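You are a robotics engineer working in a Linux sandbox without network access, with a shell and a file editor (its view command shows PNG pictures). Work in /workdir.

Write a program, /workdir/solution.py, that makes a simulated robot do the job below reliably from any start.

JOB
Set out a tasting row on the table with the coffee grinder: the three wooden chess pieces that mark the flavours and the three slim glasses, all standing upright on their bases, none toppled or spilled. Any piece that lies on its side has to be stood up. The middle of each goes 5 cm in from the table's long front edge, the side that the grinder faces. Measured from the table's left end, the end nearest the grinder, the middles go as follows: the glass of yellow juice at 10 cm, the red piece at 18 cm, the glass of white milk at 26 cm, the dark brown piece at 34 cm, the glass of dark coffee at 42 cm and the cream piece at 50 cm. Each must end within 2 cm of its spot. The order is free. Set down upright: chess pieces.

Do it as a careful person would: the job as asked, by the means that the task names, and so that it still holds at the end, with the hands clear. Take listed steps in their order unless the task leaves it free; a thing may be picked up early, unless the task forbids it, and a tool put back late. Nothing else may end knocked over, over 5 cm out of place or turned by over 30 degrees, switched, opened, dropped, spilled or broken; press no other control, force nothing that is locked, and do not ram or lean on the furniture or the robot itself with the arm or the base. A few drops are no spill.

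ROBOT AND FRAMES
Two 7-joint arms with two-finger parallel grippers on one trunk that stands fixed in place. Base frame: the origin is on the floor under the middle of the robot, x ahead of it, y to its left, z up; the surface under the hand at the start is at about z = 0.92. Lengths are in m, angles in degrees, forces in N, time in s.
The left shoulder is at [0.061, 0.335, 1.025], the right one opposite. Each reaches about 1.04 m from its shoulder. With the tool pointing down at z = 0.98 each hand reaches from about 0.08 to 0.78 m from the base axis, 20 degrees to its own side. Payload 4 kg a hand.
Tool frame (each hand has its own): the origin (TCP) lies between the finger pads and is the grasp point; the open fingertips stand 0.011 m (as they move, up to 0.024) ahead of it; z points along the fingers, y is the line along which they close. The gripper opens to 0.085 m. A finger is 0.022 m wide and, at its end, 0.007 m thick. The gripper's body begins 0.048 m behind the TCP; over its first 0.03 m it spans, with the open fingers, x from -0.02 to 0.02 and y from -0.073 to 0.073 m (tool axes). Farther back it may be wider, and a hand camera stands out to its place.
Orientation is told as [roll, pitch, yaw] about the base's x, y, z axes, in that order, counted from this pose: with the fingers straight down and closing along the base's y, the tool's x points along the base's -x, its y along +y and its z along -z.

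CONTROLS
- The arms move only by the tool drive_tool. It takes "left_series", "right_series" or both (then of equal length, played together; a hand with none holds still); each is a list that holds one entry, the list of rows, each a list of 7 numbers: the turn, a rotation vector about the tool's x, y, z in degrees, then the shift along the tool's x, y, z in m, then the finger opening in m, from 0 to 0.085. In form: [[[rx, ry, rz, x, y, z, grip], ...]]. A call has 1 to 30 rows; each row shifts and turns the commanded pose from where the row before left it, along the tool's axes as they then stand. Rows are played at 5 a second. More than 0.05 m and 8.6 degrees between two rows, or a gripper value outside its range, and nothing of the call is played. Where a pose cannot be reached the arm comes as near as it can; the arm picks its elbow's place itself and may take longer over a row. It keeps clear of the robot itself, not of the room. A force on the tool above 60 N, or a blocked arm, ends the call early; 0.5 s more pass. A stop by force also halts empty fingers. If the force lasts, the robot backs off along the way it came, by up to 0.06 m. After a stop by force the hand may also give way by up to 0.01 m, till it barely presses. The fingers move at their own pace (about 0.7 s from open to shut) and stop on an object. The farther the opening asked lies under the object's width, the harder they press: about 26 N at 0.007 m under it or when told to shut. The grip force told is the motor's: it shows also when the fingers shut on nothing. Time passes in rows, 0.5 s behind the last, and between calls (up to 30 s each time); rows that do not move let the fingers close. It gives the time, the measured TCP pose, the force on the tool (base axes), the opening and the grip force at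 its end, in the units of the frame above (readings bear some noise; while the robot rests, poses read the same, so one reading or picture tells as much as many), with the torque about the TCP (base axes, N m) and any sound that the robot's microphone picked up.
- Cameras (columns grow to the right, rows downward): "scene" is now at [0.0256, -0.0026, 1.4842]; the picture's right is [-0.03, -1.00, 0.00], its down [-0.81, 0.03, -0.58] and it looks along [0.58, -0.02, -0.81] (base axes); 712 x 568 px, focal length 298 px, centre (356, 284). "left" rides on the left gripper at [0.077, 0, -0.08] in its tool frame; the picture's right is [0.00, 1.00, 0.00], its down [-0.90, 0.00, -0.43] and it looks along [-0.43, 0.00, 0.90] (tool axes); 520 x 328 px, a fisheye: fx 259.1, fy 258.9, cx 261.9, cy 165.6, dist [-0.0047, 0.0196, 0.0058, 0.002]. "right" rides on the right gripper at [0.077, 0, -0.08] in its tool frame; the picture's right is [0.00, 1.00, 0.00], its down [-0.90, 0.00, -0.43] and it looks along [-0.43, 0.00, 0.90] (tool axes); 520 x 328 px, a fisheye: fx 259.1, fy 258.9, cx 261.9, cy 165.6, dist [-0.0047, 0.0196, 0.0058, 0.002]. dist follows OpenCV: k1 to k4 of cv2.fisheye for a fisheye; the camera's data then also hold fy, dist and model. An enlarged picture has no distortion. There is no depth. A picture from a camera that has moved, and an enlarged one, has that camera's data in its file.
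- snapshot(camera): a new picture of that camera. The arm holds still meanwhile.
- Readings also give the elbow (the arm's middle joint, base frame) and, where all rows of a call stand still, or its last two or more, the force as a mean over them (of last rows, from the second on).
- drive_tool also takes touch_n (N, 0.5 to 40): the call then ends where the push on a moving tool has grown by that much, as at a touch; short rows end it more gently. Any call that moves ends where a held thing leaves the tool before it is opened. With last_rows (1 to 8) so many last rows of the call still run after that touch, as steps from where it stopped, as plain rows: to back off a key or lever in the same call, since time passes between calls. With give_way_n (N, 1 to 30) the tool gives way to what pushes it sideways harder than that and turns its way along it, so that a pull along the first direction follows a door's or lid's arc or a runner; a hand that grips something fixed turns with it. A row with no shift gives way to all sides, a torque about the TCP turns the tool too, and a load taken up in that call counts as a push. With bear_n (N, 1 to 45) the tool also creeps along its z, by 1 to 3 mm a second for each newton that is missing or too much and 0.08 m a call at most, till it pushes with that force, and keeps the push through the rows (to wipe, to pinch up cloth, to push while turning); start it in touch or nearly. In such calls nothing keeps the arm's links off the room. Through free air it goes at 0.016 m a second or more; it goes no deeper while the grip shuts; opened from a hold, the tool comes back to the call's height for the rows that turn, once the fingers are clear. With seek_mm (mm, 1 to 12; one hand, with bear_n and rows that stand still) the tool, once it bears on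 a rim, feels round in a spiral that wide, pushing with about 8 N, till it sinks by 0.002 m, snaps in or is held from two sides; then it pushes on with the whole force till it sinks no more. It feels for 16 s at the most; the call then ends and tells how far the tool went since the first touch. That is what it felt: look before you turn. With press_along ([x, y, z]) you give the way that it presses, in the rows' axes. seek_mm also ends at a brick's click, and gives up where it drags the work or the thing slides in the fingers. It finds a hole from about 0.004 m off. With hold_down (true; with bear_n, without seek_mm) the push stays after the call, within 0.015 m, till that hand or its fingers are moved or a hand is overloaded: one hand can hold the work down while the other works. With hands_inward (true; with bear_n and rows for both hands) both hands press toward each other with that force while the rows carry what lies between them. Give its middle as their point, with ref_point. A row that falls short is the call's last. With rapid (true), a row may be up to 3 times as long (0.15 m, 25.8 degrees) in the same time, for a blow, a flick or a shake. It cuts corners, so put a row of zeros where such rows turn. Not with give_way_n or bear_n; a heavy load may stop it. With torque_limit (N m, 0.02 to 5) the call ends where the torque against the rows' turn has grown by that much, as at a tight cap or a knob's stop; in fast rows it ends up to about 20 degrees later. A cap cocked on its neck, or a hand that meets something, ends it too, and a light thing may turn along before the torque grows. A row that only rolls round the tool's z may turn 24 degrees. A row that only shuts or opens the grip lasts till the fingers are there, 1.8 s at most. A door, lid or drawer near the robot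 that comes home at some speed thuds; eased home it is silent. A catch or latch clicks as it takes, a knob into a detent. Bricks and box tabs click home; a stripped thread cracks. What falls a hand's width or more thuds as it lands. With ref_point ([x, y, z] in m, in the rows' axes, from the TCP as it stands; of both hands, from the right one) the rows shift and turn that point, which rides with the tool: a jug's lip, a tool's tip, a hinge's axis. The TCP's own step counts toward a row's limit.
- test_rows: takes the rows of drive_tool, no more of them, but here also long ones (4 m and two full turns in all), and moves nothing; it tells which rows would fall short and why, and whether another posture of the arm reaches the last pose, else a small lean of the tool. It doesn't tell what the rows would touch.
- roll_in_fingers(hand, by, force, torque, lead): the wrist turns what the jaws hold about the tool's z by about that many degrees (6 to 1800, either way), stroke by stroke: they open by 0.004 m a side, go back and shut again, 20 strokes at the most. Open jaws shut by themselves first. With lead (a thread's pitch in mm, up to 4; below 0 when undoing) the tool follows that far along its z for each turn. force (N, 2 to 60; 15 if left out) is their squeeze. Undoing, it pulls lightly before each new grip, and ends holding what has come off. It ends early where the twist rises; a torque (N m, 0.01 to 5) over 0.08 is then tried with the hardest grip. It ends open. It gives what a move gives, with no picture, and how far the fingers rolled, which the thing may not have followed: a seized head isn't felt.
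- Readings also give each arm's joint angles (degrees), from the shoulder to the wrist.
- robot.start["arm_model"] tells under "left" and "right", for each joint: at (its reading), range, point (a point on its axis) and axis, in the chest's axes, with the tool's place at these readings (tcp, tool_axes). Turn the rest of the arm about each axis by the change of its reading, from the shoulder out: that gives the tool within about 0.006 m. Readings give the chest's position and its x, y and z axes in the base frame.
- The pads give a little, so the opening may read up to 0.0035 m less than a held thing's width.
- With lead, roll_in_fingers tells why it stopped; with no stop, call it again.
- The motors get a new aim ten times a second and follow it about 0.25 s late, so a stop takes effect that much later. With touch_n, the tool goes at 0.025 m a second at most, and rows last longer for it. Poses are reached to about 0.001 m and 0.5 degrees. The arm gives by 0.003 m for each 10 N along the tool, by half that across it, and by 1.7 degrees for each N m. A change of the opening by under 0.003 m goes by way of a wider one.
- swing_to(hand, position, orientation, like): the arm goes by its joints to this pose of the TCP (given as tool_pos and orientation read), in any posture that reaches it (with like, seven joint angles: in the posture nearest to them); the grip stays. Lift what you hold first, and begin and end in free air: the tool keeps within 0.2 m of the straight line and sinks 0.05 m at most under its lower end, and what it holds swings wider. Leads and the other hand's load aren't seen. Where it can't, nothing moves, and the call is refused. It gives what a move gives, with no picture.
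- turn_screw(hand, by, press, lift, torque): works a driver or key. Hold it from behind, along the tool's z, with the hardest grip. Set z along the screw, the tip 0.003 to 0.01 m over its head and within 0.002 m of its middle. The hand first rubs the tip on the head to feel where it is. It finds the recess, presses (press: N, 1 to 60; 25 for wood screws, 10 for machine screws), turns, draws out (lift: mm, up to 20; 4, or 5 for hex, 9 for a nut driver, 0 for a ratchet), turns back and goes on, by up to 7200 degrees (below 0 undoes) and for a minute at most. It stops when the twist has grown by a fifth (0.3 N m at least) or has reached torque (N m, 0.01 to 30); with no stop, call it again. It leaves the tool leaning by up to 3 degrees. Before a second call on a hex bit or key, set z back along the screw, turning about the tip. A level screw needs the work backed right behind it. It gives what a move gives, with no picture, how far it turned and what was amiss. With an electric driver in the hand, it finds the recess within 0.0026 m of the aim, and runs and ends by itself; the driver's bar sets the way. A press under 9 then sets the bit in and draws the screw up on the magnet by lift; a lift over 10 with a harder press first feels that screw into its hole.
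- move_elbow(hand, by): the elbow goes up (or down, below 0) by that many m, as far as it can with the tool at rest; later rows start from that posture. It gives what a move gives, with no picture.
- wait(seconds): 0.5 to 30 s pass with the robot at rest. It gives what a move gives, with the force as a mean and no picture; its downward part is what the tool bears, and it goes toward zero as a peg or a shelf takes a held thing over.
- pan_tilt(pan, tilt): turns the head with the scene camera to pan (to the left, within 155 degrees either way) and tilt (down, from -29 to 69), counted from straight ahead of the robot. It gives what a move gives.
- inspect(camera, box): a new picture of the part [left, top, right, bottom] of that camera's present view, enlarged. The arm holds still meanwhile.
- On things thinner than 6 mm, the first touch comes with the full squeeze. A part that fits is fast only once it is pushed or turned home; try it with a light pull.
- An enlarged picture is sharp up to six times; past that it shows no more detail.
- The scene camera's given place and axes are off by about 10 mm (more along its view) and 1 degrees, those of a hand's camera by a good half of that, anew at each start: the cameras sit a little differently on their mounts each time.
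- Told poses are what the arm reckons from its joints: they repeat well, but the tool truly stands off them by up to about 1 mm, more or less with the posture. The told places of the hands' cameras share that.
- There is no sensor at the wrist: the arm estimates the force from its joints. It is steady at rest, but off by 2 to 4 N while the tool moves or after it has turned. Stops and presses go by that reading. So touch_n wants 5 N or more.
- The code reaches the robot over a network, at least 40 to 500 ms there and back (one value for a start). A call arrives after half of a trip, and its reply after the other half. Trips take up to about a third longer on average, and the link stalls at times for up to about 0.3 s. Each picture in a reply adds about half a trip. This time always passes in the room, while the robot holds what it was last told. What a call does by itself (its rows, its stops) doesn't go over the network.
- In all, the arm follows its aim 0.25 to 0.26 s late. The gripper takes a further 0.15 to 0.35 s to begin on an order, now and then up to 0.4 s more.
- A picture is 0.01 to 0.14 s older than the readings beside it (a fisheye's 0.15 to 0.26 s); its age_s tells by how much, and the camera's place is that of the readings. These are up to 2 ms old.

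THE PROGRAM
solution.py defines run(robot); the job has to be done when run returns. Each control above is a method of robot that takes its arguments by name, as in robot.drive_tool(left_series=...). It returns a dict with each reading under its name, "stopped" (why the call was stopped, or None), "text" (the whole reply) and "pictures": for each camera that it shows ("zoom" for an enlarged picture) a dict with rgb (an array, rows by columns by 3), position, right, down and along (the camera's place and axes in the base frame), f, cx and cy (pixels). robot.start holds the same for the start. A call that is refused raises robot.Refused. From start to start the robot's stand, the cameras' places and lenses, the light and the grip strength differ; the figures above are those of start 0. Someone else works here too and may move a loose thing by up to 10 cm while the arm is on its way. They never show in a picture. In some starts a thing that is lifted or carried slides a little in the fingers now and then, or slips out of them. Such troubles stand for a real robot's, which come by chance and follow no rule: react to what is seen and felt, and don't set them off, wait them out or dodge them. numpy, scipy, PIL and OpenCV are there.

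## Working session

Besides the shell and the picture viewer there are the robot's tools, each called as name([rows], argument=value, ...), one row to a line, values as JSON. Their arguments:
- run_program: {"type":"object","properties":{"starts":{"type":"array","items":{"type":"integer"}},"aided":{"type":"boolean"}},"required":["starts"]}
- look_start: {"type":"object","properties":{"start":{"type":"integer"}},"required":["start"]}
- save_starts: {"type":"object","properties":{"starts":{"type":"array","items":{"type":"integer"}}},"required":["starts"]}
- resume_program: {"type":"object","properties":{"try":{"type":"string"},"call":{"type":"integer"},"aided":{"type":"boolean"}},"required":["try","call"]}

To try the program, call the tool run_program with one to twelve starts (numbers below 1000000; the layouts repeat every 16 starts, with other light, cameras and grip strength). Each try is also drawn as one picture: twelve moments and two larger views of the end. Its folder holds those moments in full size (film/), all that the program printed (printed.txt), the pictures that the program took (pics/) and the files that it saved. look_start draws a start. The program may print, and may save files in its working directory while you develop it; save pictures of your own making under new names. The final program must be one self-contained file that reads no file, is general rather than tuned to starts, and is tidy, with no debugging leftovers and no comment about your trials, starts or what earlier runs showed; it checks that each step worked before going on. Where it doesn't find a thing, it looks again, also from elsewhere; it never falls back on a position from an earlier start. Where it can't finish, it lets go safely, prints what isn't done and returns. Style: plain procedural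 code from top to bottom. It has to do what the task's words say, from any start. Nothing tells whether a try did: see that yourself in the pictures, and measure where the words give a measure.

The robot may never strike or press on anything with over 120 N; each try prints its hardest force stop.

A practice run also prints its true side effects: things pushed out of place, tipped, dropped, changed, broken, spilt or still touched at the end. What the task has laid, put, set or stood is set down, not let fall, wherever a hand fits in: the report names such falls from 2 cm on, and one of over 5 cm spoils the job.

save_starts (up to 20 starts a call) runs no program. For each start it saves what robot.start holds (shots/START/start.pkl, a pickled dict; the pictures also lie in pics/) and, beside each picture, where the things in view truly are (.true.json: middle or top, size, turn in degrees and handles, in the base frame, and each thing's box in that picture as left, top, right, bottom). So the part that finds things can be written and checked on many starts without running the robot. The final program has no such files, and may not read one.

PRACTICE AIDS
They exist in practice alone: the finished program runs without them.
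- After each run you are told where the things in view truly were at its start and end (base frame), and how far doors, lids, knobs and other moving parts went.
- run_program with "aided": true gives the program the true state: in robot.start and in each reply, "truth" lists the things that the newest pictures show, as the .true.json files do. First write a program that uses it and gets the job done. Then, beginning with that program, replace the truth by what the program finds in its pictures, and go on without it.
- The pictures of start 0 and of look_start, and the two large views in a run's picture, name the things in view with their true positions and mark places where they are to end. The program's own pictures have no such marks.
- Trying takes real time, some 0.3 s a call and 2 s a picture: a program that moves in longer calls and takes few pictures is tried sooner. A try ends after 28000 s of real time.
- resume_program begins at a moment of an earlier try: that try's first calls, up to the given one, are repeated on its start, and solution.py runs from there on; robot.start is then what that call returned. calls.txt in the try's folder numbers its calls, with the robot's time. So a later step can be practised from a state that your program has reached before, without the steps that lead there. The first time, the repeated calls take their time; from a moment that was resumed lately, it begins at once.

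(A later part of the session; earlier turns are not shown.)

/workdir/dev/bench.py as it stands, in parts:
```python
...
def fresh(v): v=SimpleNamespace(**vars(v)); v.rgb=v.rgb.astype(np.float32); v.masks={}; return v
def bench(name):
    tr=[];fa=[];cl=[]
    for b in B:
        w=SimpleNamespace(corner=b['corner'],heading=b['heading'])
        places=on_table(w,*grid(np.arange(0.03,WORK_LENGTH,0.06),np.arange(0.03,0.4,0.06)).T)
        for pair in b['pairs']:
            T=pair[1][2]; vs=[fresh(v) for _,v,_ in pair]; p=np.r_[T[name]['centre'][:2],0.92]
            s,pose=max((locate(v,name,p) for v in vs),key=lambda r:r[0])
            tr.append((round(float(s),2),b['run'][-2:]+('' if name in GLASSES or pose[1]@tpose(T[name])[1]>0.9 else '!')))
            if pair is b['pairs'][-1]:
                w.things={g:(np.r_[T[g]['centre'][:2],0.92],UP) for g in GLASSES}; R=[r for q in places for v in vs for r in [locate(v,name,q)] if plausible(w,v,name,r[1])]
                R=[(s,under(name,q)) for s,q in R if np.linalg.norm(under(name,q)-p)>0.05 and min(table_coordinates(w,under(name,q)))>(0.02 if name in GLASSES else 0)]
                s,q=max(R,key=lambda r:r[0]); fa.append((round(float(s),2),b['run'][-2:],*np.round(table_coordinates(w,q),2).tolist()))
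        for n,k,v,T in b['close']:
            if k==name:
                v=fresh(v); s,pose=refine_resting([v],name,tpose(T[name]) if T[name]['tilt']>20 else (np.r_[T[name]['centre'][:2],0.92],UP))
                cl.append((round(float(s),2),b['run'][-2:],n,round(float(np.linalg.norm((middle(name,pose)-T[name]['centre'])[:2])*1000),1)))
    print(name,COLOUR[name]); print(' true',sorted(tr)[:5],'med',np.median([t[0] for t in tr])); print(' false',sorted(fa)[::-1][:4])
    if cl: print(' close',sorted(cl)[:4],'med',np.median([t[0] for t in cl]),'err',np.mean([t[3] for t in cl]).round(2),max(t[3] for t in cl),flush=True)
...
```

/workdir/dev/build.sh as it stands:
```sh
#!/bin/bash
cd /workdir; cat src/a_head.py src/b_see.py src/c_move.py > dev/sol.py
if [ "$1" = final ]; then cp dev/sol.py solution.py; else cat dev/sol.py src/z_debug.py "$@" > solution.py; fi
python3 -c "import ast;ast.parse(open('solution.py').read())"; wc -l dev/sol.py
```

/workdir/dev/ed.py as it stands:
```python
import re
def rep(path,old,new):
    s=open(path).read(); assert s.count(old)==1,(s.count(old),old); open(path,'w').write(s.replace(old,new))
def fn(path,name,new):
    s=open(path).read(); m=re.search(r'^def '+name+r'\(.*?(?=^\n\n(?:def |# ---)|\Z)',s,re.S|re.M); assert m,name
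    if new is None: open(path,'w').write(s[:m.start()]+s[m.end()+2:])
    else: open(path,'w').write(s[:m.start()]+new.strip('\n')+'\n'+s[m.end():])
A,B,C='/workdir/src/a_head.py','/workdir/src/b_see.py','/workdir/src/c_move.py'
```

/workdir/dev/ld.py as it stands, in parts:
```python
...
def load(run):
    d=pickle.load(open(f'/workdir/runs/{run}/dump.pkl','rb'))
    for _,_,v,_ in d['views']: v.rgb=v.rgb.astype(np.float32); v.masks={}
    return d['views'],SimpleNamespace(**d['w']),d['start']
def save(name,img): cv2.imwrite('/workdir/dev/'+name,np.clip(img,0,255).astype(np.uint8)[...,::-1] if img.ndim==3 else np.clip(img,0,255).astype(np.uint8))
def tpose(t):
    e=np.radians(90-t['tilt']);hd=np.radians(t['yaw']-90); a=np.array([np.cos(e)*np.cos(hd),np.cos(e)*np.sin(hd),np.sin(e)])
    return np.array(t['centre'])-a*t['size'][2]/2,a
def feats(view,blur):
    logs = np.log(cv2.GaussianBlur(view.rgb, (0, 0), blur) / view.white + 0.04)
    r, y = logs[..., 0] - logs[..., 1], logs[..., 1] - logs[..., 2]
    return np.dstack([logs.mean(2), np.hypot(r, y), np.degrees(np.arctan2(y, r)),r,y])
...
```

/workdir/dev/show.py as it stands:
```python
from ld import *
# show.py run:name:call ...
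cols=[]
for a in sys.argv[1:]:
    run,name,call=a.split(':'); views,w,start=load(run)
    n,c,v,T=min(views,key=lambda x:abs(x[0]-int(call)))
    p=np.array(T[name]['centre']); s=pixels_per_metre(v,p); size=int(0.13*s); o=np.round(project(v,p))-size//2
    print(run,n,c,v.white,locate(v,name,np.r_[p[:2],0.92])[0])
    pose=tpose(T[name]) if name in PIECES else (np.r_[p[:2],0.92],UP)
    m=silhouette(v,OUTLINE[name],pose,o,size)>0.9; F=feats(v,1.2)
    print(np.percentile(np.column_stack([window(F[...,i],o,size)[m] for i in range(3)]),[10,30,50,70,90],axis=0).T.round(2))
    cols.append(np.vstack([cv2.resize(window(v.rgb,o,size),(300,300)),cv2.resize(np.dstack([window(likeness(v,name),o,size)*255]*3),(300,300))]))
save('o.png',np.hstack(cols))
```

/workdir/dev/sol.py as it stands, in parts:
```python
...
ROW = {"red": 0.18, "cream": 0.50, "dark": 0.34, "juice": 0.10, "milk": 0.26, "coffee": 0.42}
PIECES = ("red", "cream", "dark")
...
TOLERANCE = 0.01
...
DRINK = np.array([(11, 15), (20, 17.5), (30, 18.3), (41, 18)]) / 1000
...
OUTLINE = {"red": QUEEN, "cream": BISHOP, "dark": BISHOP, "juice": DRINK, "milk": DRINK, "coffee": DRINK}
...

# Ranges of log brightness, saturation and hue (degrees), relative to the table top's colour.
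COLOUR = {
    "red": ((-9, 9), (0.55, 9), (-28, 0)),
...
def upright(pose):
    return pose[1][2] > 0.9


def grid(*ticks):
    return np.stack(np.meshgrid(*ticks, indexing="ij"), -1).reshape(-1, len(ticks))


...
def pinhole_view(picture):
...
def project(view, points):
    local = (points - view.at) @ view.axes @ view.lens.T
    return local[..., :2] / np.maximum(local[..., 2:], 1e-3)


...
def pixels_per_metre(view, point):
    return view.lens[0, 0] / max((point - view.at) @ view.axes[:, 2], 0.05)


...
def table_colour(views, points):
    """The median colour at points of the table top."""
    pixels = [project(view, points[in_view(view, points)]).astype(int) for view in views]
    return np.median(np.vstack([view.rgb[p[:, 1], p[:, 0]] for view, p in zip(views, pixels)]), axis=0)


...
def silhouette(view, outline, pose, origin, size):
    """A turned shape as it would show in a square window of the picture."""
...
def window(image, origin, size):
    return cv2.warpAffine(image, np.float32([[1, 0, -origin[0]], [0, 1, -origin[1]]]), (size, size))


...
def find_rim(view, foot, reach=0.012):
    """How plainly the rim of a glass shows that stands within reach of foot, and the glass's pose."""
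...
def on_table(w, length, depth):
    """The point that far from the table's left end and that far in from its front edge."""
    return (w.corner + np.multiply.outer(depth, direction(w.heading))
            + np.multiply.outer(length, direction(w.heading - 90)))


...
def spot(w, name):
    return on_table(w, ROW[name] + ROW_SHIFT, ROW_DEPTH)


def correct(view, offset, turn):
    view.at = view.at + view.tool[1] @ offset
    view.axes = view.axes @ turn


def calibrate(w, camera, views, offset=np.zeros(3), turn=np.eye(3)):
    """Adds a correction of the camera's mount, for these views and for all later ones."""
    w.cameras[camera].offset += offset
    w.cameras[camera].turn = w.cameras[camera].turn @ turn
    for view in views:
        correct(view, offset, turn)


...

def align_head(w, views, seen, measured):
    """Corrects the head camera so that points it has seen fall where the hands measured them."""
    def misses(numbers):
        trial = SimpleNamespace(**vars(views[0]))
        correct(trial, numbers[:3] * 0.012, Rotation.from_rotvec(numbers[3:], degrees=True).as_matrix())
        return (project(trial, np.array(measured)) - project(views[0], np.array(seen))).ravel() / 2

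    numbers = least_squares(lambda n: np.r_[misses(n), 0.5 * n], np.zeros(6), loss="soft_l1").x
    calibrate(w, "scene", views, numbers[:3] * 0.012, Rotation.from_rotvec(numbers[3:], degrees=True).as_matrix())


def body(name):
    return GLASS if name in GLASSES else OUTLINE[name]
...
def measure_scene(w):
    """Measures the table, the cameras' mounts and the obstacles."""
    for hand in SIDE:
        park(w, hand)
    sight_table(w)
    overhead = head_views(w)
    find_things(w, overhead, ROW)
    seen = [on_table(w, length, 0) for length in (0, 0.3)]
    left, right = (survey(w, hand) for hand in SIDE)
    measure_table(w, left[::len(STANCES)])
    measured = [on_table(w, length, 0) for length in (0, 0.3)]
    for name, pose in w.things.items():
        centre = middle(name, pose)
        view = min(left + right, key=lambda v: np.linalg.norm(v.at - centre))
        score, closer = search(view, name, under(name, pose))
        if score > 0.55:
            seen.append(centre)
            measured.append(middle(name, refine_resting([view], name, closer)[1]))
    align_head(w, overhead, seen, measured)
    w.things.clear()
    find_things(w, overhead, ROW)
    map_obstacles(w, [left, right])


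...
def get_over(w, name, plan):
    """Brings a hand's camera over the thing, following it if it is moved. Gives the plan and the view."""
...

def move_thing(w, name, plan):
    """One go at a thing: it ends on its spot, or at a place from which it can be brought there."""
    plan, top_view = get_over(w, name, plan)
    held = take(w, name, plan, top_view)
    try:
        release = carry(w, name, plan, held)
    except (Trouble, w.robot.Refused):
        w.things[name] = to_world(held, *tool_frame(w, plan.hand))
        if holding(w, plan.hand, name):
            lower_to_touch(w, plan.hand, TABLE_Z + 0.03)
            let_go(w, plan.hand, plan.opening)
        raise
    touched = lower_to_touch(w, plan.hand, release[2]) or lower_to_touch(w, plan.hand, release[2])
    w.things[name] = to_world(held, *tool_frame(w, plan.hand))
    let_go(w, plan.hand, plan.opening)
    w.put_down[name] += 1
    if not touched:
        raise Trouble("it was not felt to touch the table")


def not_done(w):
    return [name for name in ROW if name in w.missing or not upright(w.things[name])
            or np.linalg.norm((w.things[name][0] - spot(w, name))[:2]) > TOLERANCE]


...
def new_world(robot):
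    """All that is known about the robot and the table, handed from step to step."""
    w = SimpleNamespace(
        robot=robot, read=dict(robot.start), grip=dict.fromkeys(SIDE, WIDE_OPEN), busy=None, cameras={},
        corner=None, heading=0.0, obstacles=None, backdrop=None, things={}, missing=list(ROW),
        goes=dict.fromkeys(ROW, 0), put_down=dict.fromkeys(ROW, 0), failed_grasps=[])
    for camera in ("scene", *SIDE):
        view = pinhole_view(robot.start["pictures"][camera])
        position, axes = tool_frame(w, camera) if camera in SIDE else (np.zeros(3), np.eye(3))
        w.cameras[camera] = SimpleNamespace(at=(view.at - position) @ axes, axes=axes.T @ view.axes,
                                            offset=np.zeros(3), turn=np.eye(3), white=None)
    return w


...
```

```bash
cd /workdir/dev && cat ld.py; ls *.py; grep -l "bench.pkl" *.py; grep -n "inspect {'camera': 'scene'" ../runs/027_start203/log.txt | tail -2 | cut -c1-30; python3 show.py 027_start203:dark:115 027_start203:coffee:114 027_start203:coffee:423 027_start204:coffee:782 027_start200:dark:68
```

```text
import sys,pickle,numpy as np,cv2
sys.path.insert(0,'/workdir/dev')
import sol
from sol import *
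np.set_printoptions(precision=4,suppress=True,linewidth=200)
def load(run):
    d=pickle.load(open(f'/workdir/runs/{run}/dump.pkl','rb'))
    for _,_,v,_ in d['views']: v.rgb=v.rgb.astype(np.float32); v.masks={}
    return d['views'],SimpleNamespace(**d['w']),d['start']
def save(name,img): cv2.imwrite('/workdir/dev/'+name,np.clip(img,0,255).astype(np.uint8)[...,::-1] if img.ndim==3 else np.clip(img,0,255).astype(np.uint8))
def tpose(t):
    e=np.radians(90-t['tilt']);hd=np.radians(t['yaw']-90); a=np.array([np.cos(e)*np.cos(hd),np.cos(e)*np.sin(hd),np.sin(e)])
    return np.array(t['centre'])-a*t['size'][2]/2,a
def feats(view,blur):
    logs = np.log(cv2.GaussianBlur(view.rgb, (0, 0), blur) / view.white + 0.04)
    r, y = logs[..., 0] - logs[..., 1], logs[..., 1] - logs[..., 2]
    return np.dstack([logs.mean(2), np.hypot(r, y), np.degrees(np.arctan2(y, r)),r,y])
def trueC(T): return np.array(T['juice']['centre'])*[1,1,0]+[-0.19,0.09,0.92]
def hm(P,C):
    im=np.zeros((520,1150,3),np.uint8); P=P[np.argsort(P[:,2])]
    cs=cv2.applyColorMap(np.uint8(np.clip((P[:,2:]-0.92)/0.13,0,1)*255),cv2.COLORMAP_JET)[:,0,::-1]
    for p,c in zip(P,cs): cv2.circle(im,(int((C[1]-p[1])*1000+30),int(500-(p[0]-C[0])*1000)),2,c.tolist(),-1)
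    return im
a1.py
a10.py
a11.py
a12.py
a13.py
a14.py
a15.py
a16.py
a2.py
a20.py
a21.py
a3.py
a4.py
a5.py
a6.py
a7.py
a8.py
a9.py
bench.py
e1.py
e2.py
e20.py
e21.py
e22.py
e23.py
e24.py
e25.py
e26.py
e3.py
e4.py
e5.py
e6.py
ed.py
final_v1.py
final_v2.py
jumps.py
kin.py
ld.py
maps.py
margins.py
mc.py
mem.py
mkbench.py
mont.py
per.py
proto.py
show.py
sol.py
t1.py
t2.py
t3.py
t4.py
t5.py
t_glassfirst.py
t_short.py
t_shuffle.py
trk.py
x_collect.py
bench.py
mkbench.py
1018:  # 423 inspect {'camera'
1019:  # 424 inspect {'camera'
027_start203 115 scene [85. 86. 71.] 0.40666693449020386
[[-1.65 -1.36 -1.16 -0.9  -0.59]
 [ 0.07  0.17  0.36  0.51  0.79]
 [ 9.66 19.97 27.   31.68 55.9 ]]
027_start203 114 scene [85. 86. 71.] 0.39711636
[[ -1.05  -0.81  -0.58  -0.43  -0.22]
 [  0.06   0.09   0.1    0.12   0.15]
 [-19.85  -5.     3.21  16.12  33.61]]
027_start203 423 scene [85. 86. 71.] 0.21483579277992249
[[ -1.02  -0.5    0.09   0.21   0.23]
 [  0.04   0.05   0.06   0.06   0.11]
 [-20.41 -13.93  -8.59   7.53  34.32]]
027_start204 782 scene [82. 91. 95.] 0.8461606502532959
[[ -1.01  -0.75  -0.38   0.     0.12]
 [  0.02   0.03   0.07   0.1    0.16]
 [-35.13 -24.28 -19.36 -11.54  11.38]]
027_start200 66 right [91. 95. 95.] 0.6818042397499084
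[[ -1.41  -1.14  -0.86  -0.66  -0.41]
 [  0.06   0.15   0.22   0.29   0.33]
 [-11.02   0.38   5.15   8.59  14.11]]
```

View /workdir/dev/o.png

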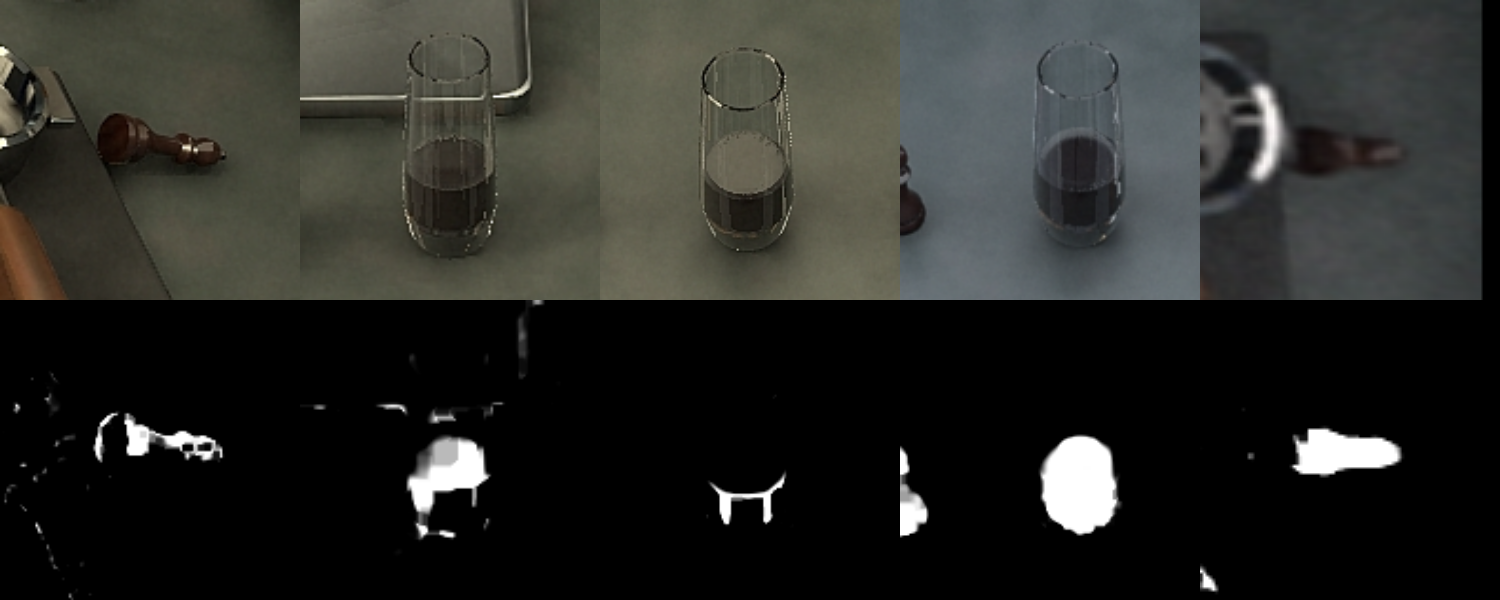

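```bash
cd /workdir/dev && cat x_collect.py mkbench.py; ls ../runs/*/dump.pkl | sed 's/.*runs.//; s/.dump.pkl//' | tr '\n' ' '
```

```text
def set_out_row(w):
    for hand,names in(('left',['juice','red','milk']),('right',['coffee','cream','dark'])):
        go_to(w,hand,READY)
        for n in names:
            c=np.array(_D.T[n]['centre']); c[2]=0.95 if n in GLASSES else c[2]
            glide(w,hand,[np.r_[c[0]-0.045,c[1],HOVER_Z,0,15]])
            look(w,hand); look_at(w,hand,c,0.07)
        withdraw(w,hand)
def stereo_points(views): return np.array([[0.7,0,0.95]])
from ld import *
import glob,os
B=[]
for f in sorted(glob.glob('/workdir/runs/0*/dump.pkl')):
    run=f.split('/')[-2]
    if run<'009': continue
    views,w,start=load(run)
    hv=[(n,v,T) for n,c,v,T in views if c=='scene'][1:]
    pairs=[hv[2:4]]+([hv[-2:]] if len(hv)>6 else [])
    close=[]
    for n,c,v,T in views:
        if c!='scene' and v.rgb.shape[0]!=420:
            name=min(ROW,key=lambda k:np.linalg.norm(project(v,np.array(T[k]['centre']))-260))
            if name in PIECES and T[name]['centre'][2]<0.948: close.append((n,name,v,T))
    for v in [v for p in pairs for _,v,_ in p]+[x[2] for x in close]: v.rgb=v.rgb.astype(np.uint8)
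    B.append(dict(run=run,corner=w.corner,heading=w.heading,pairs=pairs,close=close))
pickle.dump(B,open('bench.pkl','wb')); print(len(B))
008_start7 009_start20 009_start21 009_start22 009_start23 009_start24 009_start25 009_start26 009_start27 009_start28 009_start29 009_start30 009_start31 010_start32 010_start34 010_start7 011_start1 011_start32 011_start5 011_start7 012_start35 012_start37 012_start39 012_start40 012_start42 013_start43 013_start44 013_start48 014_start50 014_start53 014_start54 014_start56 014_start59 015_start44 015_start49 015_start51 015_start52 015_start55 015_start57 016_start60 016_start61 016_start64 016_start65 016_start67 017_start40 017_start5 017_start61 017_start64 017_start67 017_start7 019_start101 025_start101 025_start102 027_start200 027_start203 027_start204 
```

```bash
cd /workdir/dev && cat > mkbench.py <<'E'
from ld import *
import glob,os
B=[];seen=set()
for f in sorted(glob.glob('/workdir/runs/0*/dump.pkl'))[::-1]:
    run=f.split('/')[-2]; st=run.split('start')[1]
    if run<'009' or st in seen: continue
    seen.add(st)
    d=pickle.load(open(f,'rb')); views,w=d['views'],SimpleNamespace(**d['w'])
    hv=[(n,v,T) for n,c,v,T in views if c=='scene'][1:]
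    pairs=[hv[2:4]]+([hv[-2:]] if len(hv)>6 else [])
    close=[]
    for n,c,v,T in views:
        if c!='scene' and v.rgb.shape[0]!=420:
            name=min(ROW,key=lambda k:np.linalg.norm(project(v,np.array(T[k]['centre']))-260))
            if name in PIECES and T[name]['centre'][2]<0.948 and v.lens[0,0]>500: close.append((n,name,v,T))
    for v in [v for p in pairs for _,v,_ in p]+[x[2] for x in close]: v.rgb=v.rgb.astype(np.uint8); v.masks={}
    B.append(dict(run=run,st=st,corner=w.corner,heading=w.heading,pairs=pairs,close=close))
pickle.dump(B,open('bench.pkl','wb')); print(len(B))
E
python3 mkbench.py; sed -i "s/b\['run'\]\[-2:\]/b['st']/g" bench.py
cat > h1.py <<'E'
from bench import *
def med(v,name,T):
    p=np.array(T[name]['centre']); s=pixels_per_metre(v,p); size=int(0.13*s); o=np.round(project(v,p))-size//2
    if name in PIECES:
        pose=tpose(T[name]); F=feats(v,1.2)
        best=max(((-(window(F[...,0],o,size)*silhouette(v,OUTLINE[name],(pose[0]+d,pose[1]),o,size)).sum(),i) for i,d in enumerate(G)))
        m=silhouette(v,OUTLINE[name],(pose[0]+G[best[1]],pose[1]),o,size)>0.9
    else:
        pose=find_rim(v,np.r_[p[:2],0.92],0.016)[1]; F=feats(v,2)
        m=(silhouette(v,DRINK*[1,.8],pose,o,size)-silhouette(v,DRINK[[-1,-1]],pose,o,size))>0.9
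    return [np.median(window(F[...,i],o,size)[m]) for i in range(5)]
G=grid(np.arange(-2,3)*.002,np.arange(-5,3)*.002,[0])
R=[]
for b in B:
    pair=b['pairs'][0]; T=pair[1][2]; vs=[fresh(v) for _,v,_ in pair]; lw=np.log(vs[0].white)
    R.append([int(b['st']),vs[0].white.mean(),lw[0]-lw[1],lw[1]-lw[2],*med(vs[1],'dark',T),*med(vs[0],'coffee',T)])
R=np.array(R); R=R[np.argsort(R[:,3])]; np.save('h1.npy',R)
for r in R: print('%3d W%3.0f cast %5.2f %5.2f | dark b%5.2f s%4.2f h%3.0f r%5.2f y%5.2f | cof b%5.2f s%4.2f h%3.0f r%5.2f y%5.2f'%tuple(r))
E
python3 h1.py
```

```text
45
 65 W 72 cast -0.03 -0.07 | dark b-1.16 s0.35 h 10 r 0.35 y 0.05 | cof b-0.93 s0.11 h-10 r 0.10 y-0.02
 52 W 78 cast -0.08 -0.06 | dark b-1.20 s0.32 h 11 r 0.32 y 0.05 | cof b-0.87 s0.09 h-14 r 0.09 y-0.02
 39 W 67 cast -0.09 -0.06 | dark b-1.16 s0.35 h  7 r 0.35 y 0.03 | cof b-0.92 s0.09 h-26 r 0.08 y-0.04
 25 W 82 cast -0.09 -0.05 | dark b-1.07 s0.34 h  8 r 0.34 y 0.04 | cof b-0.84 s0.10 h-13 r 0.10 y-0.02
 67 W 74 cast -0.13 -0.05 | dark b-1.16 s0.31 h  8 r 0.31 y 0.04 | cof b-0.97 s0.07 h-24 r 0.07 y-0.03
 49 W 75 cast -0.12 -0.05 | dark b-1.13 s0.34 h  8 r 0.34 y 0.03 | cof b-0.92 s0.08 h-18 r 0.08 y-0.03
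 59 W 77 cast -0.04 -0.05 | dark b-1.14 s0.33 h 10 r 0.32 y 0.05 | cof b-0.93 s0.10 h-21 r 0.10 y-0.03
 55 W 77 cast -0.08 -0.05 | dark b-1.16 s0.32 h  9 r 0.31 y 0.04 | cof b-0.94 s0.11 h-18 r 0.10 y-0.03
 44 W 79 cast -0.08 -0.05 | dark b-1.19 s0.34 h  7 r 0.34 y 0.04 | cof b-0.94 s0.11 h-19 r 0.10 y-0.04
 34 W 82 cast -0.09 -0.05 | dark b-1.14 s0.32 h  9 r 0.32 y 0.04 | cof b-0.90 s0.09 h-14 r 0.09 y-0.02
 64 W 65 cast -0.11 -0.04 | dark b-1.25 s0.36 h  5 r 0.36 y 0.03 | cof b-0.94 s0.09 h-17 r 0.08 y-0.03
 22 W 67 cast -0.09 -0.04 | dark b-1.21 s0.32 h  8 r 0.32 y 0.04 | cof b-0.96 s0.08 h-21 r 0.07 y-0.03
204 W 89 cast -0.10 -0.04 | dark b-1.07 s0.28 h  9 r 0.28 y 0.03 | cof b-0.90 s0.08 h-17 r 0.08 y-0.03
 26 W 68 cast -0.14 -0.04 | dark b-1.21 s0.32 h  6 r 0.32 y 0.03 | cof b-0.91 s0.10 h-24 r 0.09 y-0.04
 50 W 70 cast -0.12 -0.04 | dark b-1.20 s0.30 h  6 r 0.30 y 0.03 | cof b-0.90 s0.09 h-24 r 0.09 y-0.04
 54 W 95 cast -0.11 -0.04 | dark b-1.04 s0.28 h  9 r 0.28 y 0.04 | cof b-0.89 s0.08 h-11 r 0.08 y-0.02
  5 W 72 cast -0.09 -0.04 | dark b-1.24 s0.32 h 12 r 0.31 y 0.05 | cof b-0.96 s0.08 h-13 r 0.08 y-0.02
 48 W 75 cast -0.08 -0.04 | dark b-1.18 s0.34 h 10 r 0.34 y 0.05 | cof b-0.87 s0.09 h-20 r 0.08 y-0.03
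 20 W 75 cast -0.10 -0.04 | dark b-1.12 s0.33 h  9 r 0.32 y 0.05 | cof b-0.87 s0.09 h-22 r 0.08 y-0.04
 23 W 77 cast -0.09 -0.04 | dark b-0.91 s0.32 h  9 r 0.32 y 0.04 | cof b-0.84 s0.10 h-10 r 0.10 y-0.02
 42 W 82 cast -0.09 -0.04 | dark b-1.15 s0.29 h  8 r 0.29 y 0.03 | cof b-0.94 s0.09 h-19 r 0.09 y-0.03
 37 W108 cast -0.04 -0.03 | dark b-1.04 s0.17 h 14 r 0.16 y 0.03 | cof b-0.89 s0.07 h-14 r 0.07 y-0.02
 40 W 74 cast -0.04 -0.03 | dark b-1.25 s0.32 h  8 r 0.32 y 0.04 | cof b-0.95 s0.08 h-13 r 0.08 y-0.02
  1 W 73 cast -0.07 -0.03 | dark b-1.12 s0.30 h 10 r 0.30 y 0.04 | cof b-0.91 s0.10 h-15 r 0.09 y-0.02
 51 W 76 cast -0.09 -0.03 | dark b-1.18 s0.36 h  7 r 0.36 y 0.03 | cof b-0.94 s0.10 h-17 r 0.10 y-0.03
 60 W 79 cast -0.08 -0.02 | dark b-1.17 s0.31 h  9 r 0.31 y 0.04 | cof b-0.94 s0.10 h-15 r 0.09 y-0.02
 31 W 82 cast -0.06 -0.02 | dark b-1.16 s0.32 h 10 r 0.32 y 0.05 | cof b-0.91 s0.09 h -8 r 0.09 y-0.01
 32 W 83 cast -0.09 -0.02 | dark b-1.10 s0.26 h 11 r 0.26 y 0.04 | cof b-0.96 s0.08 h-11 r 0.08 y-0.02
 28 W 70 cast -0.10 -0.01 | dark b-1.29 s0.35 h  8 r 0.35 y 0.04 | cof b-0.98 s0.10 h-15 r 0.10 y-0.03
 53 W 74 cast -0.05 -0.01 | dark b-1.21 s0.31 h  9 r 0.31 y 0.04 | cof b-0.92 s0.11 h-18 r 0.10 y-0.03
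  7 W 74 cast -0.10 -0.01 | dark b-1.13 s0.33 h 11 r 0.32 y 0.04 | cof b-0.92 s0.11 h-18 r 0.10 y-0.03
 24 W 75 cast -0.05 -0.01 | dark b-1.22 s0.36 h 11 r 0.35 y 0.06 | cof b-0.95 s0.09 h-13 r 0.09 y-0.02
 35 W 75 cast -0.08 -0.01 | dark b-1.13 s0.30 h 12 r 0.29 y 0.05 | cof b-0.89 s0.08 h-15 r 0.07 y-0.02
 61 W 76 cast -0.11 -0.01 | dark b-1.23 s0.33 h 10 r 0.33 y 0.05 | cof b-0.96 s0.10 h-17 r 0.09 y-0.02
 57 W 77 cast -0.09 -0.01 | dark b-1.09 s0.30 h  7 r 0.30 y 0.03 | cof b-0.91 s0.10 h-15 r 0.09 y-0.02
 56 W 78 cast -0.05 -0.01 | dark b-1.13 s0.32 h 12 r 0.31 y 0.05 | cof b-0.93 s0.09 h -6 r 0.08 y-0.01
101 W 79 cast -0.08 -0.01 | dark b-1.13 s0.32 h  9 r 0.31 y 0.04 | cof b-0.87 s0.11 h-15 r 0.10 y-0.03
 30 W 83 cast -0.06 -0.01 | dark b-1.19 s0.28 h 12 r 0.27 y 0.04 | cof b-0.94 s0.07 h-19 r 0.07 y-0.03
 43 W 84 cast -0.04 -0.01 | dark b-1.10 s0.33 h  9 r 0.32 y 0.05 | cof b-0.88 s0.11 h-13 r 0.10 y-0.02
102 W 87 cast -0.07 -0.01 | dark b-1.08 s0.30 h 12 r 0.29 y 0.05 | cof b-0.90 s0.08 h-10 r 0.08 y-0.02
 27 W 75 cast -0.01  0.00 | dark b-1.17 s0.35 h 10 r 0.34 y 0.06 | cof b-0.88 s0.11 h-10 r 0.11 y-0.02
200 W 79 cast -0.05  0.00 | dark b-1.21 s0.32 h 12 r 0.31 y 0.05 | cof b-0.92 s0.08 h-11 r 0.08 y-0.02
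 29 W 79 cast -0.06  0.00 | dark b-1.14 s0.30 h 12 r 0.30 y 0.05 | cof b-0.90 s0.10 h-16 r 0.10 y-0.02
 21 W 80 cast -0.05  0.01 | dark b-1.18 s0.34 h 10 r 0.34 y 0.06 | cof b-0.93 s0.11 h-10 r 0.11 y-0.02
203 W 81 cast -0.01  0.19 | dark b-1.15 s0.31 h 30 r 0.27 y 0.12 | cof b-0.94 s0.12 h 20 r 0.12 y 0.05
```

save_starts(starts=[300,301,302,303,304,305,306,307,308,309,310,311,312,313,314,315,316,317,318,319])

```text
shots/300: start.pkl, pics/000_scene.true.json, pics/000_right.true.json, pics/000_left.true.json
shots/301: start.pkl, pics/000_scene.true.json, pics/000_right.true.json, pics/000_left.true.json
shots/302: start.pkl, pics/000_scene.true.json, pics/000_right.true.json, pics/000_left.true.json
shots/303: start.pkl, pics/000_scene.true.json, pics/000_right.true.json, pics/000_left.true.json
shots/304: start.pkl, pics/000_scene.true.json, pics/000_right.true.json, pics/000_left.true.json
shots/305: start.pkl, pics/000_scene.true.json, pics/000_right.true.json, pics/000_left.true.json
shots/306: start.pkl, pics/000_scene.true.json, pics/000_right.true.json, pics/000_left.true.json
shots/307: start.pkl, pics/000_scene.true.json, pics/000_right.true.json, pics/000_left.true.json
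shots/308: start.pkl, pics/000_scene.true.json, pics/000_right.true.json, pics/000_left.true.json
shots/309: start.pkl, pics/000_scene.true.json, pics/000_right.true.json, pics/000_left.true.json
shots/310: start.pkl, pics/000_scene.true.json, pics/000_right.true.json, pics/000_left.true.json
shots/311: start.pkl, pics/000_scene.true.json, pics/000_right.true.json, pics/000_left.true.json
shots/312: start.pkl, pics/000_scene.true.json, pics/000_right.true.json, pics/000_left.true.json
shots/313: start.pkl, pics/000_scene.true.json, pics/000_right.true.json, pics/000_left.true.json
shots/314: start.pkl, pics/000_scene.true.json, pics/000_right.true.json, pics/000_left.true.json
shots/315: start.pkl, pics/000_scene.true.json, pics/000_right.true.json, pics/000_left.true.json
shots/316: start.pkl, pics/000_scene.true.json, pics/000_right.true.json, pics/000_left.true.json
shots/317: start.pkl, pics/000_scene.true.json, pics/000_right.true.json, pics/000_left.true.json
shots/318: start.pkl, pics/000_scene.true.json, pics/000_right.true.json, pics/000_left.true.json
shots/319: start.pkl, pics/000_scene.true.json, pics/000_right.true.json, pics/000_left.true.json
```

save_starts(starts=[320,321,322,323,324,325,326,327,328,329,330,331,332,333,334,335,336,337,338,339])

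```text
shots/320: start.pkl, pics/000_scene.true.json, pics/000_right.true.json, pics/000_left.true.json
shots/321: start.pkl, pics/000_scene.true.json, pics/000_right.true.json, pics/000_left.true.json
shots/322: start.pkl, pics/000_scene.true.json, pics/000_right.true.json, pics/000_left.true.json
shots/323: start.pkl, pics/000_scene.true.json, pics/000_right.true.json, pics/000_left.true.json
shots/324: start.pkl, pics/000_scene.true.json, pics/000_right.true.json, pics/000_left.true.json
shots/325: start.pkl, pics/000_scene.true.json, pics/000_right.true.json, pics/000_left.true.json
shots/326: start.pkl, pics/000_scene.true.json, pics/000_right.true.json, pics/000_left.true.json
shots/327: start.pkl, pics/000_scene.true.json, pics/000_right.true.json, pics/000_left.true.json
shots/328: start.pkl, pics/000_scene.true.json, pics/000_right.true.json, pics/000_left.true.json
shots/329: start.pkl, pics/000_scene.true.json, pics/000_right.true.json, pics/000_left.true.json
shots/330: start.pkl, pics/000_scene.true.json, pics/000_right.true.json, pics/000_left.true.json
shots/331: start.pkl, pics/000_scene.true.json, pics/000_right.true.json, pics/000_left.true.json
shots/332: start.pkl, pics/000_scene.true.json, pics/000_right.true.json, pics/000_left.true.json
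shots/333: start.pkl, pics/000_scene.true.json, pics/000_right.true.json, pics/000_left.true.json
shots/334: start.pkl, pics/000_scene.true.json, pics/000_right.true.json, pics/000_left.true.json
shots/335: start.pkl, pics/000_scene.true.json, pics/000_right.true.json, pics/000_left.true.json
shots/336: start.pkl, pics/000_scene.true.json, pics/000_right.true.json, pics/000_left.true.json
shots/337: start.pkl, pics/000_scene.true.json, pics/000_right.true.json, pics/000_left.true.json
shots/338: start.pkl, pics/000_scene.true.json, pics/000_right.true.json, pics/000_left.true.json
shots/339: start.pkl, pics/000_scene.true.json, pics/000_right.true.json, pics/000_left.true.json
```

save_starts(starts=[3,11,19,203,219,235,1000,2001,5002,10003,20004,50005,100006,200007,300008,400009,500010,700011,900012,999999])

```text
shots/3: start.pkl, pics/000_scene.true.json, pics/000_right.true.json, pics/000_left.true.json
shots/11: start.pkl, pics/000_scene.true.json, pics/000_right.true.json, pics/000_left.true.json
shots/19: start.pkl, pics/000_scene.true.json, pics/000_right.true.json, pics/000_left.true.json
shots/203: start.pkl, pics/000_scene.true.json, pics/000_right.true.json, pics/000_left.true.json
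shots/219: start.pkl, pics/000_scene.true.json, pics/000_right.true.json, pics/000_left.true.json
shots/235: start.pkl, pics/000_scene.true.json, pics/000_right.true.json, pics/000_left.true.json
shots/1000: start.pkl, pics/000_scene.true.json, pics/000_right.true.json, pics/000_left.true.json
shots/2001: start.pkl, pics/000_scene.true.json, pics/000_right.true.json, pics/000_left.true.json
shots/5002: start.pkl, pics/000_scene.true.json, pics/000_right.true.json, pics/000_left.true.json
shots/10003: start.pkl, pics/000_scene.true.json, pics/000_right.true.json, pics/000_left.true.json
shots/20004: start.pkl, pics/000_scene.true.json, pics/000_right.true.json, pics/000_left.true.json
shots/50005: start.pkl, pics/000_scene.true.json, pics/000_right.true.json, pics/000_left.true.json
shots/100006: start.pkl, pics/000_scene.true.json, pics/000_right.true.json, pics/000_left.true.json
shots/200007: start.pkl, pics/000_scene.true.json, pics/000_right.true.json, pics/000_left.true.json
shots/300008: start.pkl, pics/000_scene.true.json, pics/000_right.true.json, pics/000_left.true.json
shots/400009: start.pkl, pics/000_scene.true.json, pics/000_right.true.json, pics/000_left.true.json
shots/500010: start.pkl, pics/000_scene.true.json, pics/000_right.true.json, pics/000_left.true.json
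shots/700011: start.pkl, pics/000_scene.true.json, pics/000_right.true.json, pics/000_left.true.json
shots/900012: start.pkl, pics/000_scene.true.json, pics/000_right.true.json, pics/000_left.true.json
shots/999999: start.pkl, pics/000_scene.true.json, pics/000_right.true.json, pics/000_left.true.json
```

```bash
cd /workdir/dev && cat > h2.py <<'E'
from ld import *
import glob,json
R=[]
for d in glob.glob('/workdir/shots/*'):
    s=pickle.load(open(d+'/start.pkl','rb')); r=[int(d.split('/')[-1])]
    t=json.load(open(d+'/pics/000_scene.true.json')); t=t if isinstance(t,list) else t.get('things',t)
    for c in ('scene','left','right'):
        v=pinhole_view(s['pictures'][c]); P=grid(np.arange(0.47,0.56,0.01),np.arange(0.03,0.2,0.01),[0.92])
        try: W=table_colour([v],P)
        except Exception: W=np.ones(3)
        l=np.log(W); r+=[W.mean(),l[0]-l[1],l[1]-l[2]]
    R.append(r)
R=np.array(R); R=R[np.argsort(R[:,3])]; print(len(R))
for r in [*R[:5],*R[-9:]]: print('%6d'%r[0],'%2d'%(r[0]%16),(' | %3.0f %5.2f %5.2f'*3)%tuple(r[1:]))
for k in (1,2): 
    o=np.argsort(R[:,k]); print(k,[(int(R[i,0]),round(R[i,k],2).item()) for i in [*o[:4],*o[-4:]]])
E
python3 h2.py 2>&1 | grep -v -i warn
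```

```text
77
   326  6  |  84 -0.27 -0.12 |  79 -0.04  0.00 |  83 -0.11 -0.05
   312  8  |  87 -0.12 -0.09 |  74 -0.11 -0.05 |  75 -0.10 -0.06
     8  8  |  86 -0.16 -0.08 |  86 -0.08 -0.03 |  77 -0.08 -0.03
   321  1  |  81 -0.10 -0.07 |  90 -0.12 -0.06 |  83 -0.09 -0.04
  5002 10  |  90 -0.05 -0.07 |  99 -0.07 -0.04 |  84  0.02  0.04
   317 13  |  77 -0.03  0.00 |  96 -0.06 -0.04 |  74 -0.11 -0.03
   337  1  |  80 -0.05  0.00 | 103 -0.05 -0.02 |  77 -0.09 -0.04
   306  2  |  79 -0.08  0.00 |  87 -0.05 -0.02 |  87 -0.06 -0.01
400009  9  |  79 -0.06  0.00 |  87 -0.07 -0.02 |  72 -0.02  0.01
   303 15  |  71 -0.06  0.00 |  82 -0.08  0.01 |  77 -0.08 -0.03
   311  7  |  82 -0.07  0.01 |  96 -0.05 -0.03 |  80 -0.05 -0.02
    10 10  |  85 -0.05  0.01 |  90 -0.07 -0.03 |  80 -0.08 -0.04
   325  5  |  86 -0.06  0.03 |  90 -0.07 -0.04 |  83 -0.06 -0.02
   203 11  |  88  0.00  0.19 | 101 -0.05 -0.03 |  88 -0.09 -0.05
1 [(303, 70.67), (324, 71.67), (300, 72.0), (329, 73.33), (338, 91.0), (323, 91.67), (302, 92.0), (200007, 92.67)]
2 [(326, -0.27), (8, -0.16), (338, -0.13), (4, -0.12), (310, -0.03), (317, -0.03), (330, 0.0), (203, 0.0)]
```

```bash
cd /workdir/dev && mkdir -p old && cp sol.py old/sol.py && python3 - <<'E'
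from ed import *
rep(A,'''# Ranges of log brightness, saturation and hue (degrees), relative to the table top's colour.
''','''TABLE_RGB = np.array([73, 79, 81], np.float32)  # every camera is balanced to show the table top like this
SRGB_OFFSET = 14  # with this added, a camera's gains scale dark and light values alike

# Ranges of log brightness, saturation and hue (degrees), relative to the table top's colour.
''')
rep(B,'''    logs = np.log(cv2.GaussianBlur(view.rgb, (0, 0), blur) / view.white + 0.04)
''','''    gains = (TABLE_RGB + SRGB_OFFSET) / (view.white + SRGB_OFFSET)
    balanced = (cv2.GaussianBlur(view.rgb, (0, 0), blur) + SRGB_OFFSET) * gains - SRGB_OFFSET
    logs = np.log(np.maximum(balanced, 0) / TABLE_RGB + 0.04)
''')
fn(C,'align_head','''
def align_head(w, views, seen, measured):
    """Corrects the head camera so that points it has seen fall where the hands measured them."""
    def misses(numbers):
        trial = SimpleNamespace(**vars(views[0]))
        correct(trial, numbers[:3] * 0.012, Rotation.from_rotvec(numbers[3:], degrees=True).as_matrix())
        pixels = project(trial, np.array(measured)) - project(views[0], np.array(seen))
        return pixels.ravel()[1:] / 2  # the first point may lie anywhere along the table's front edge

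    numbers = least_squares(lambda n: np.r_[misses(n), 0.5 * n], np.zeros(6), loss="soft_l1").x
    calibrate(w, "scene", views, numbers[:3] * 0.012, Rotation.from_rotvec(numbers[3:], degrees=True).as_matrix())
''')
rep(C,"seen = [on_table(w, length, 0) for length in (0, 0.3)]","seen = [on_table(w, length, 0) for length in (0.5, 0)]")
rep(C,"measured = [on_table(w, length, 0) for length in (0, 0.3)]","measured = [on_table(w, length, 0) for length in (0.5, 0)]")
rep(C,'''def move_thing(w, name, plan):
    """One go at a thing: it ends on its spot, or at a place from which it can be brought there."""
    plan, top_view = get_over(w, name, plan)
''','''def in_place(w, name):
    """Upright on its spot, or still seen just as it was when a close look found it there."""
    foot = w.things[name][0]
    confirmed = name in w.confirmed and np.linalg.norm(foot - w.confirmed[name]) < 0.004
    return upright(w.things[name]) and (confirmed or np.linalg.norm((foot - spot(w, name))[:2]) < TOLERANCE)


def move_thing(w, name, plan):
    """One go at a thing: it ends on its spot, or at a place from which it can be brought there."""
    seen_from_afar = w.things[name][0]
    plan, top_view = get_over(w, name, plan)
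    if in_place(w, name):
        w.confirmed[name] = seen_from_afar
        return
''')
fn(C,'not_done','''
def not_done(w):
    return [name for name in ROW if name in w.missing or not in_place(w, name)]
''')
rep(C,"failed_grasps=[])","failed_grasps=[], confirmed={})")
E
./build.sh; python3 h1.py | awk 'NR<=3||NR>=43'; python3 -c "
import numpy as np; R=np.load('h1.npy'); print(R[:,4:].min(0).round(2),R[:,4:].max(0).round(2),sep='\n')"; nproc
cat > b2.py <<'E'
from bench import *
def old(view, blur):
    logs = np.log(cv2.GaussianBlur(view.rgb, (0, 0), blur) / view.white + 0.04)
    r, y = logs[..., 0] - logs[..., 1], logs[..., 1] - logs[..., 2]
    return logs.mean(2), np.hypot(r, y), np.degrees(np.arctan2(y, r))
cv2.setNumThreads(1)
if sys.argv[1]=='old': sol.tones=old
for n in ('dark','coffee','milk','cream','juice','red'): bench(n)
E
for m in old new; do OMP_NUM_THREADS=1 timeout 3000 python3 b2.py $m > b2_$m.txt 2>&1 & done; wait; for m in old new; do echo "#### $m"; cat b2_$m.txt | tr -d "'" | cut -c1-170; done
```

```text
1308 dev/sol.py
 65 W 72 cast -0.03 -0.07 | dark b-1.16 s0.35 h 10 r 0.35 y 0.05 | cof b-0.93 s0.11 h-10 r 0.10 y-0.02
 52 W 78 cast -0.08 -0.06 | dark b-1.20 s0.32 h 11 r 0.32 y 0.05 | cof b-0.87 s0.09 h-14 r 0.09 y-0.02
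 39 W 67 cast -0.09 -0.06 | dark b-1.16 s0.35 h  7 r 0.35 y 0.03 | cof b-0.92 s0.09 h-26 r 0.08 y-0.04
 29 W 79 cast -0.06  0.00 | dark b-1.14 s0.30 h 12 r 0.30 y 0.05 | cof b-0.90 s0.10 h-16 r 0.10 y-0.02
 21 W 80 cast -0.05  0.01 | dark b-1.18 s0.34 h 10 r 0.34 y 0.06 | cof b-0.93 s0.11 h-10 r 0.11 y-0.02
203 W 81 cast -0.01  0.19 | dark b-1.15 s0.31 h 30 r 0.27 y 0.12 | cof b-0.94 s0.12 h 20 r 0.12 y 0.05
[ -1.29   0.17   5.38   0.16   0.03  -0.98   0.07 -25.55   0.07  -0.04]
[-0.91  0.36 29.56  0.36  0.12 -0.84  0.12 20.28  0.12  0.05]
2
Still running in the background as job /tmp/bash_jobs.1000/4eeab6f37f72 (pid 4020).
```

```bash
cd /workdir/dev; for m in old new; do echo "#### $m"; cat b2_$m.txt | tr -d "'" | sed 's/ ((.*//' | cut -c1-150; done
```

```text
#### old
dark
 true [(0.39, 203), (0.51, 203), (0.68, 23), (0.69, 39), (0.7, 35)] med 0.81
 false [(0.51, 56, 0.98, 0.29), (0.46, 53, 0.11, 0.42), (0.45, 50, 0.98, 0.31), (0.44, 101, 0.98, 0.31)]
 close [(0.42, 65, 252, 2.4), (0.66, 39, 207, 1.2), (0.72, 64, 168, 1.6), (0.73, 42, 213, 1.9)] med 0.81 err 1.23 2.9
coffee
 true [(0.14, 203), (0.21, 203), (0.51, 64), (0.54, 52), (0.55, 35)] med 0.765
 false [(0.5, 50, 0.72, 0.13), (0.49, 20, 0.72, 0.13), (0.46, 51, 0.73, 0.13), (0.46, 27, 0.72, 0.13)]
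milk
 true [(0.69, 203), (0.72, 40), (0.74, 200), (0.75, 32), (0.75, 37)] med 0.79
 false [(0.43, 65, 0.77, 0.19), (0.41, 52, 1.01, 0.2), (0.4, 59, 0.99, 0.15), (0.36, 37, 0.77, 0.18)]
cream
 true [(0.77, 203), (0.78, 27), (0.78, 29), (0.78, 32), (0.78, 50)] med 0.82
 false [(0.52, 204, 0.09, 0.08), (0.51, 22, 0.1, 0.36), (0.48, 26, 0.04, 0.21), (0.45, 48, 0.06, 0.06)]
 close [(0.87, 48, 208, 0.8), (0.87, 51, 108, 1.4), (0.87, 57, 108, 1.7), (0.88, 101, 181, 2.1)] med 0.9 err 0.92 2.8
juice
 true [(0.81, 30), (0.81, 31), (0.82, 29), (0.82, 40), (0.83, 200)] med 0.87
 false [(0.2, 37, 0.5, 0.05), (0.12, 34, 0.07, 0.1), (0.12, 204, 0.08, 0.1), (0.1, 44, 0.07, 0.1)]
red
 true [(0.82, 203), (0.82, 23), (0.83, 20), (0.83, 21), (0.83, 25)] med 0.855
 false [(0.39, 34, 0.15, 0.1), (0.38, 61, 0.16, 0.1), (0.38, 60, 0.15, 0.1), (0.38, 53, 0.15, 0.1)]
 close [(0.25, 65, 107, 2.0), (0.82, 39, 98, 0.7), (0.83, 32, 103, 1.5), (0.84, 204, 103, 0.5)] med 0.91 err 1.87 5.9
#### new
dark
 true [(0.67, 23), (0.68, 55), (0.69, 203), (0.69, 52), (0.72, 35)] med 0.81
 false [(0.5, 56, 0.98, 0.29), (0.48, 61, 0.98, 0.31), (0.48, 28, 0.98, 0.31), (0.47, 101, 0.98, 0.31)]
 close [(0.42, 65, 252, 2.3), (0.7, 39, 207, 1.2), (0.72, 42, 213, 1.8), (0.73, 40, 210, 1.2)] med 0.8 err 1.23 3.0
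coffee
 true [(0.51, 52), (0.51, 65), (0.53, 64), (0.56, 1), (0.56, 203)] med 0.765
 false [(0.5, 50, 0.72, 0.13), (0.49, 20, 0.72, 0.13), (0.47, 101, 0.72, 0.13), (0.46, 51, 0.73, 0.13)]
milk
 true [(0.72, 40), (0.74, 200), (0.75, 56), (0.76, 200), (0.76, 32)] med 0.79
 false [(0.41, 52, 1.01, 0.2), (0.4, 59, 0.99, 0.15), (0.39, 65, 0.99, 0.2), (0.32, 37, 0.77, 0.18)]
cream
 true [(0.77, 32), (0.78, 203), (0.78, 27), (0.78, 29), (0.78, 50)] med 0.82
 false [(0.5, 22, 0.1, 0.36), (0.48, 26, 0.04, 0.21), (0.47, 204, 0.1, 0.08), (0.46, 102, 0.06, 0.06)]
 close [(0.87, 51, 108, 1.4), (0.87, 53, 153, 1.1), (0.87, 57, 108, 1.7), (0.88, 1, 153, 1.2)] med 0.89 err 0.9 2.6
juice
 true [(0.81, 30), (0.81, 31), (0.82, 40), (0.83, 29), (0.83, 5)] med 0.87
 false [(0.18, 37, 0.5, 0.05), (0.12, 34, 0.07, 0.1), (0.12, 204, 0.08, 0.1), (0.1, 50, 0.07, 0.1)]
red
 true [(0.82, 203), (0.82, 23), (0.83, 20), (0.83, 21), (0.83, 25)] med 0.85
 false [(0.39, 34, 0.15, 0.1), (0.38, 61, 0.16, 0.1), (0.38, 60, 0.15, 0.1), (0.38, 53, 0.15, 0.1)]
 close [(0.26, 65, 107, 2.0), (0.83, 39, 98, 0.6), (0.84, 32, 103, 1.5), (0.84, 37, 93, 1.6)] med 0.91 err 1.87 5.9
```

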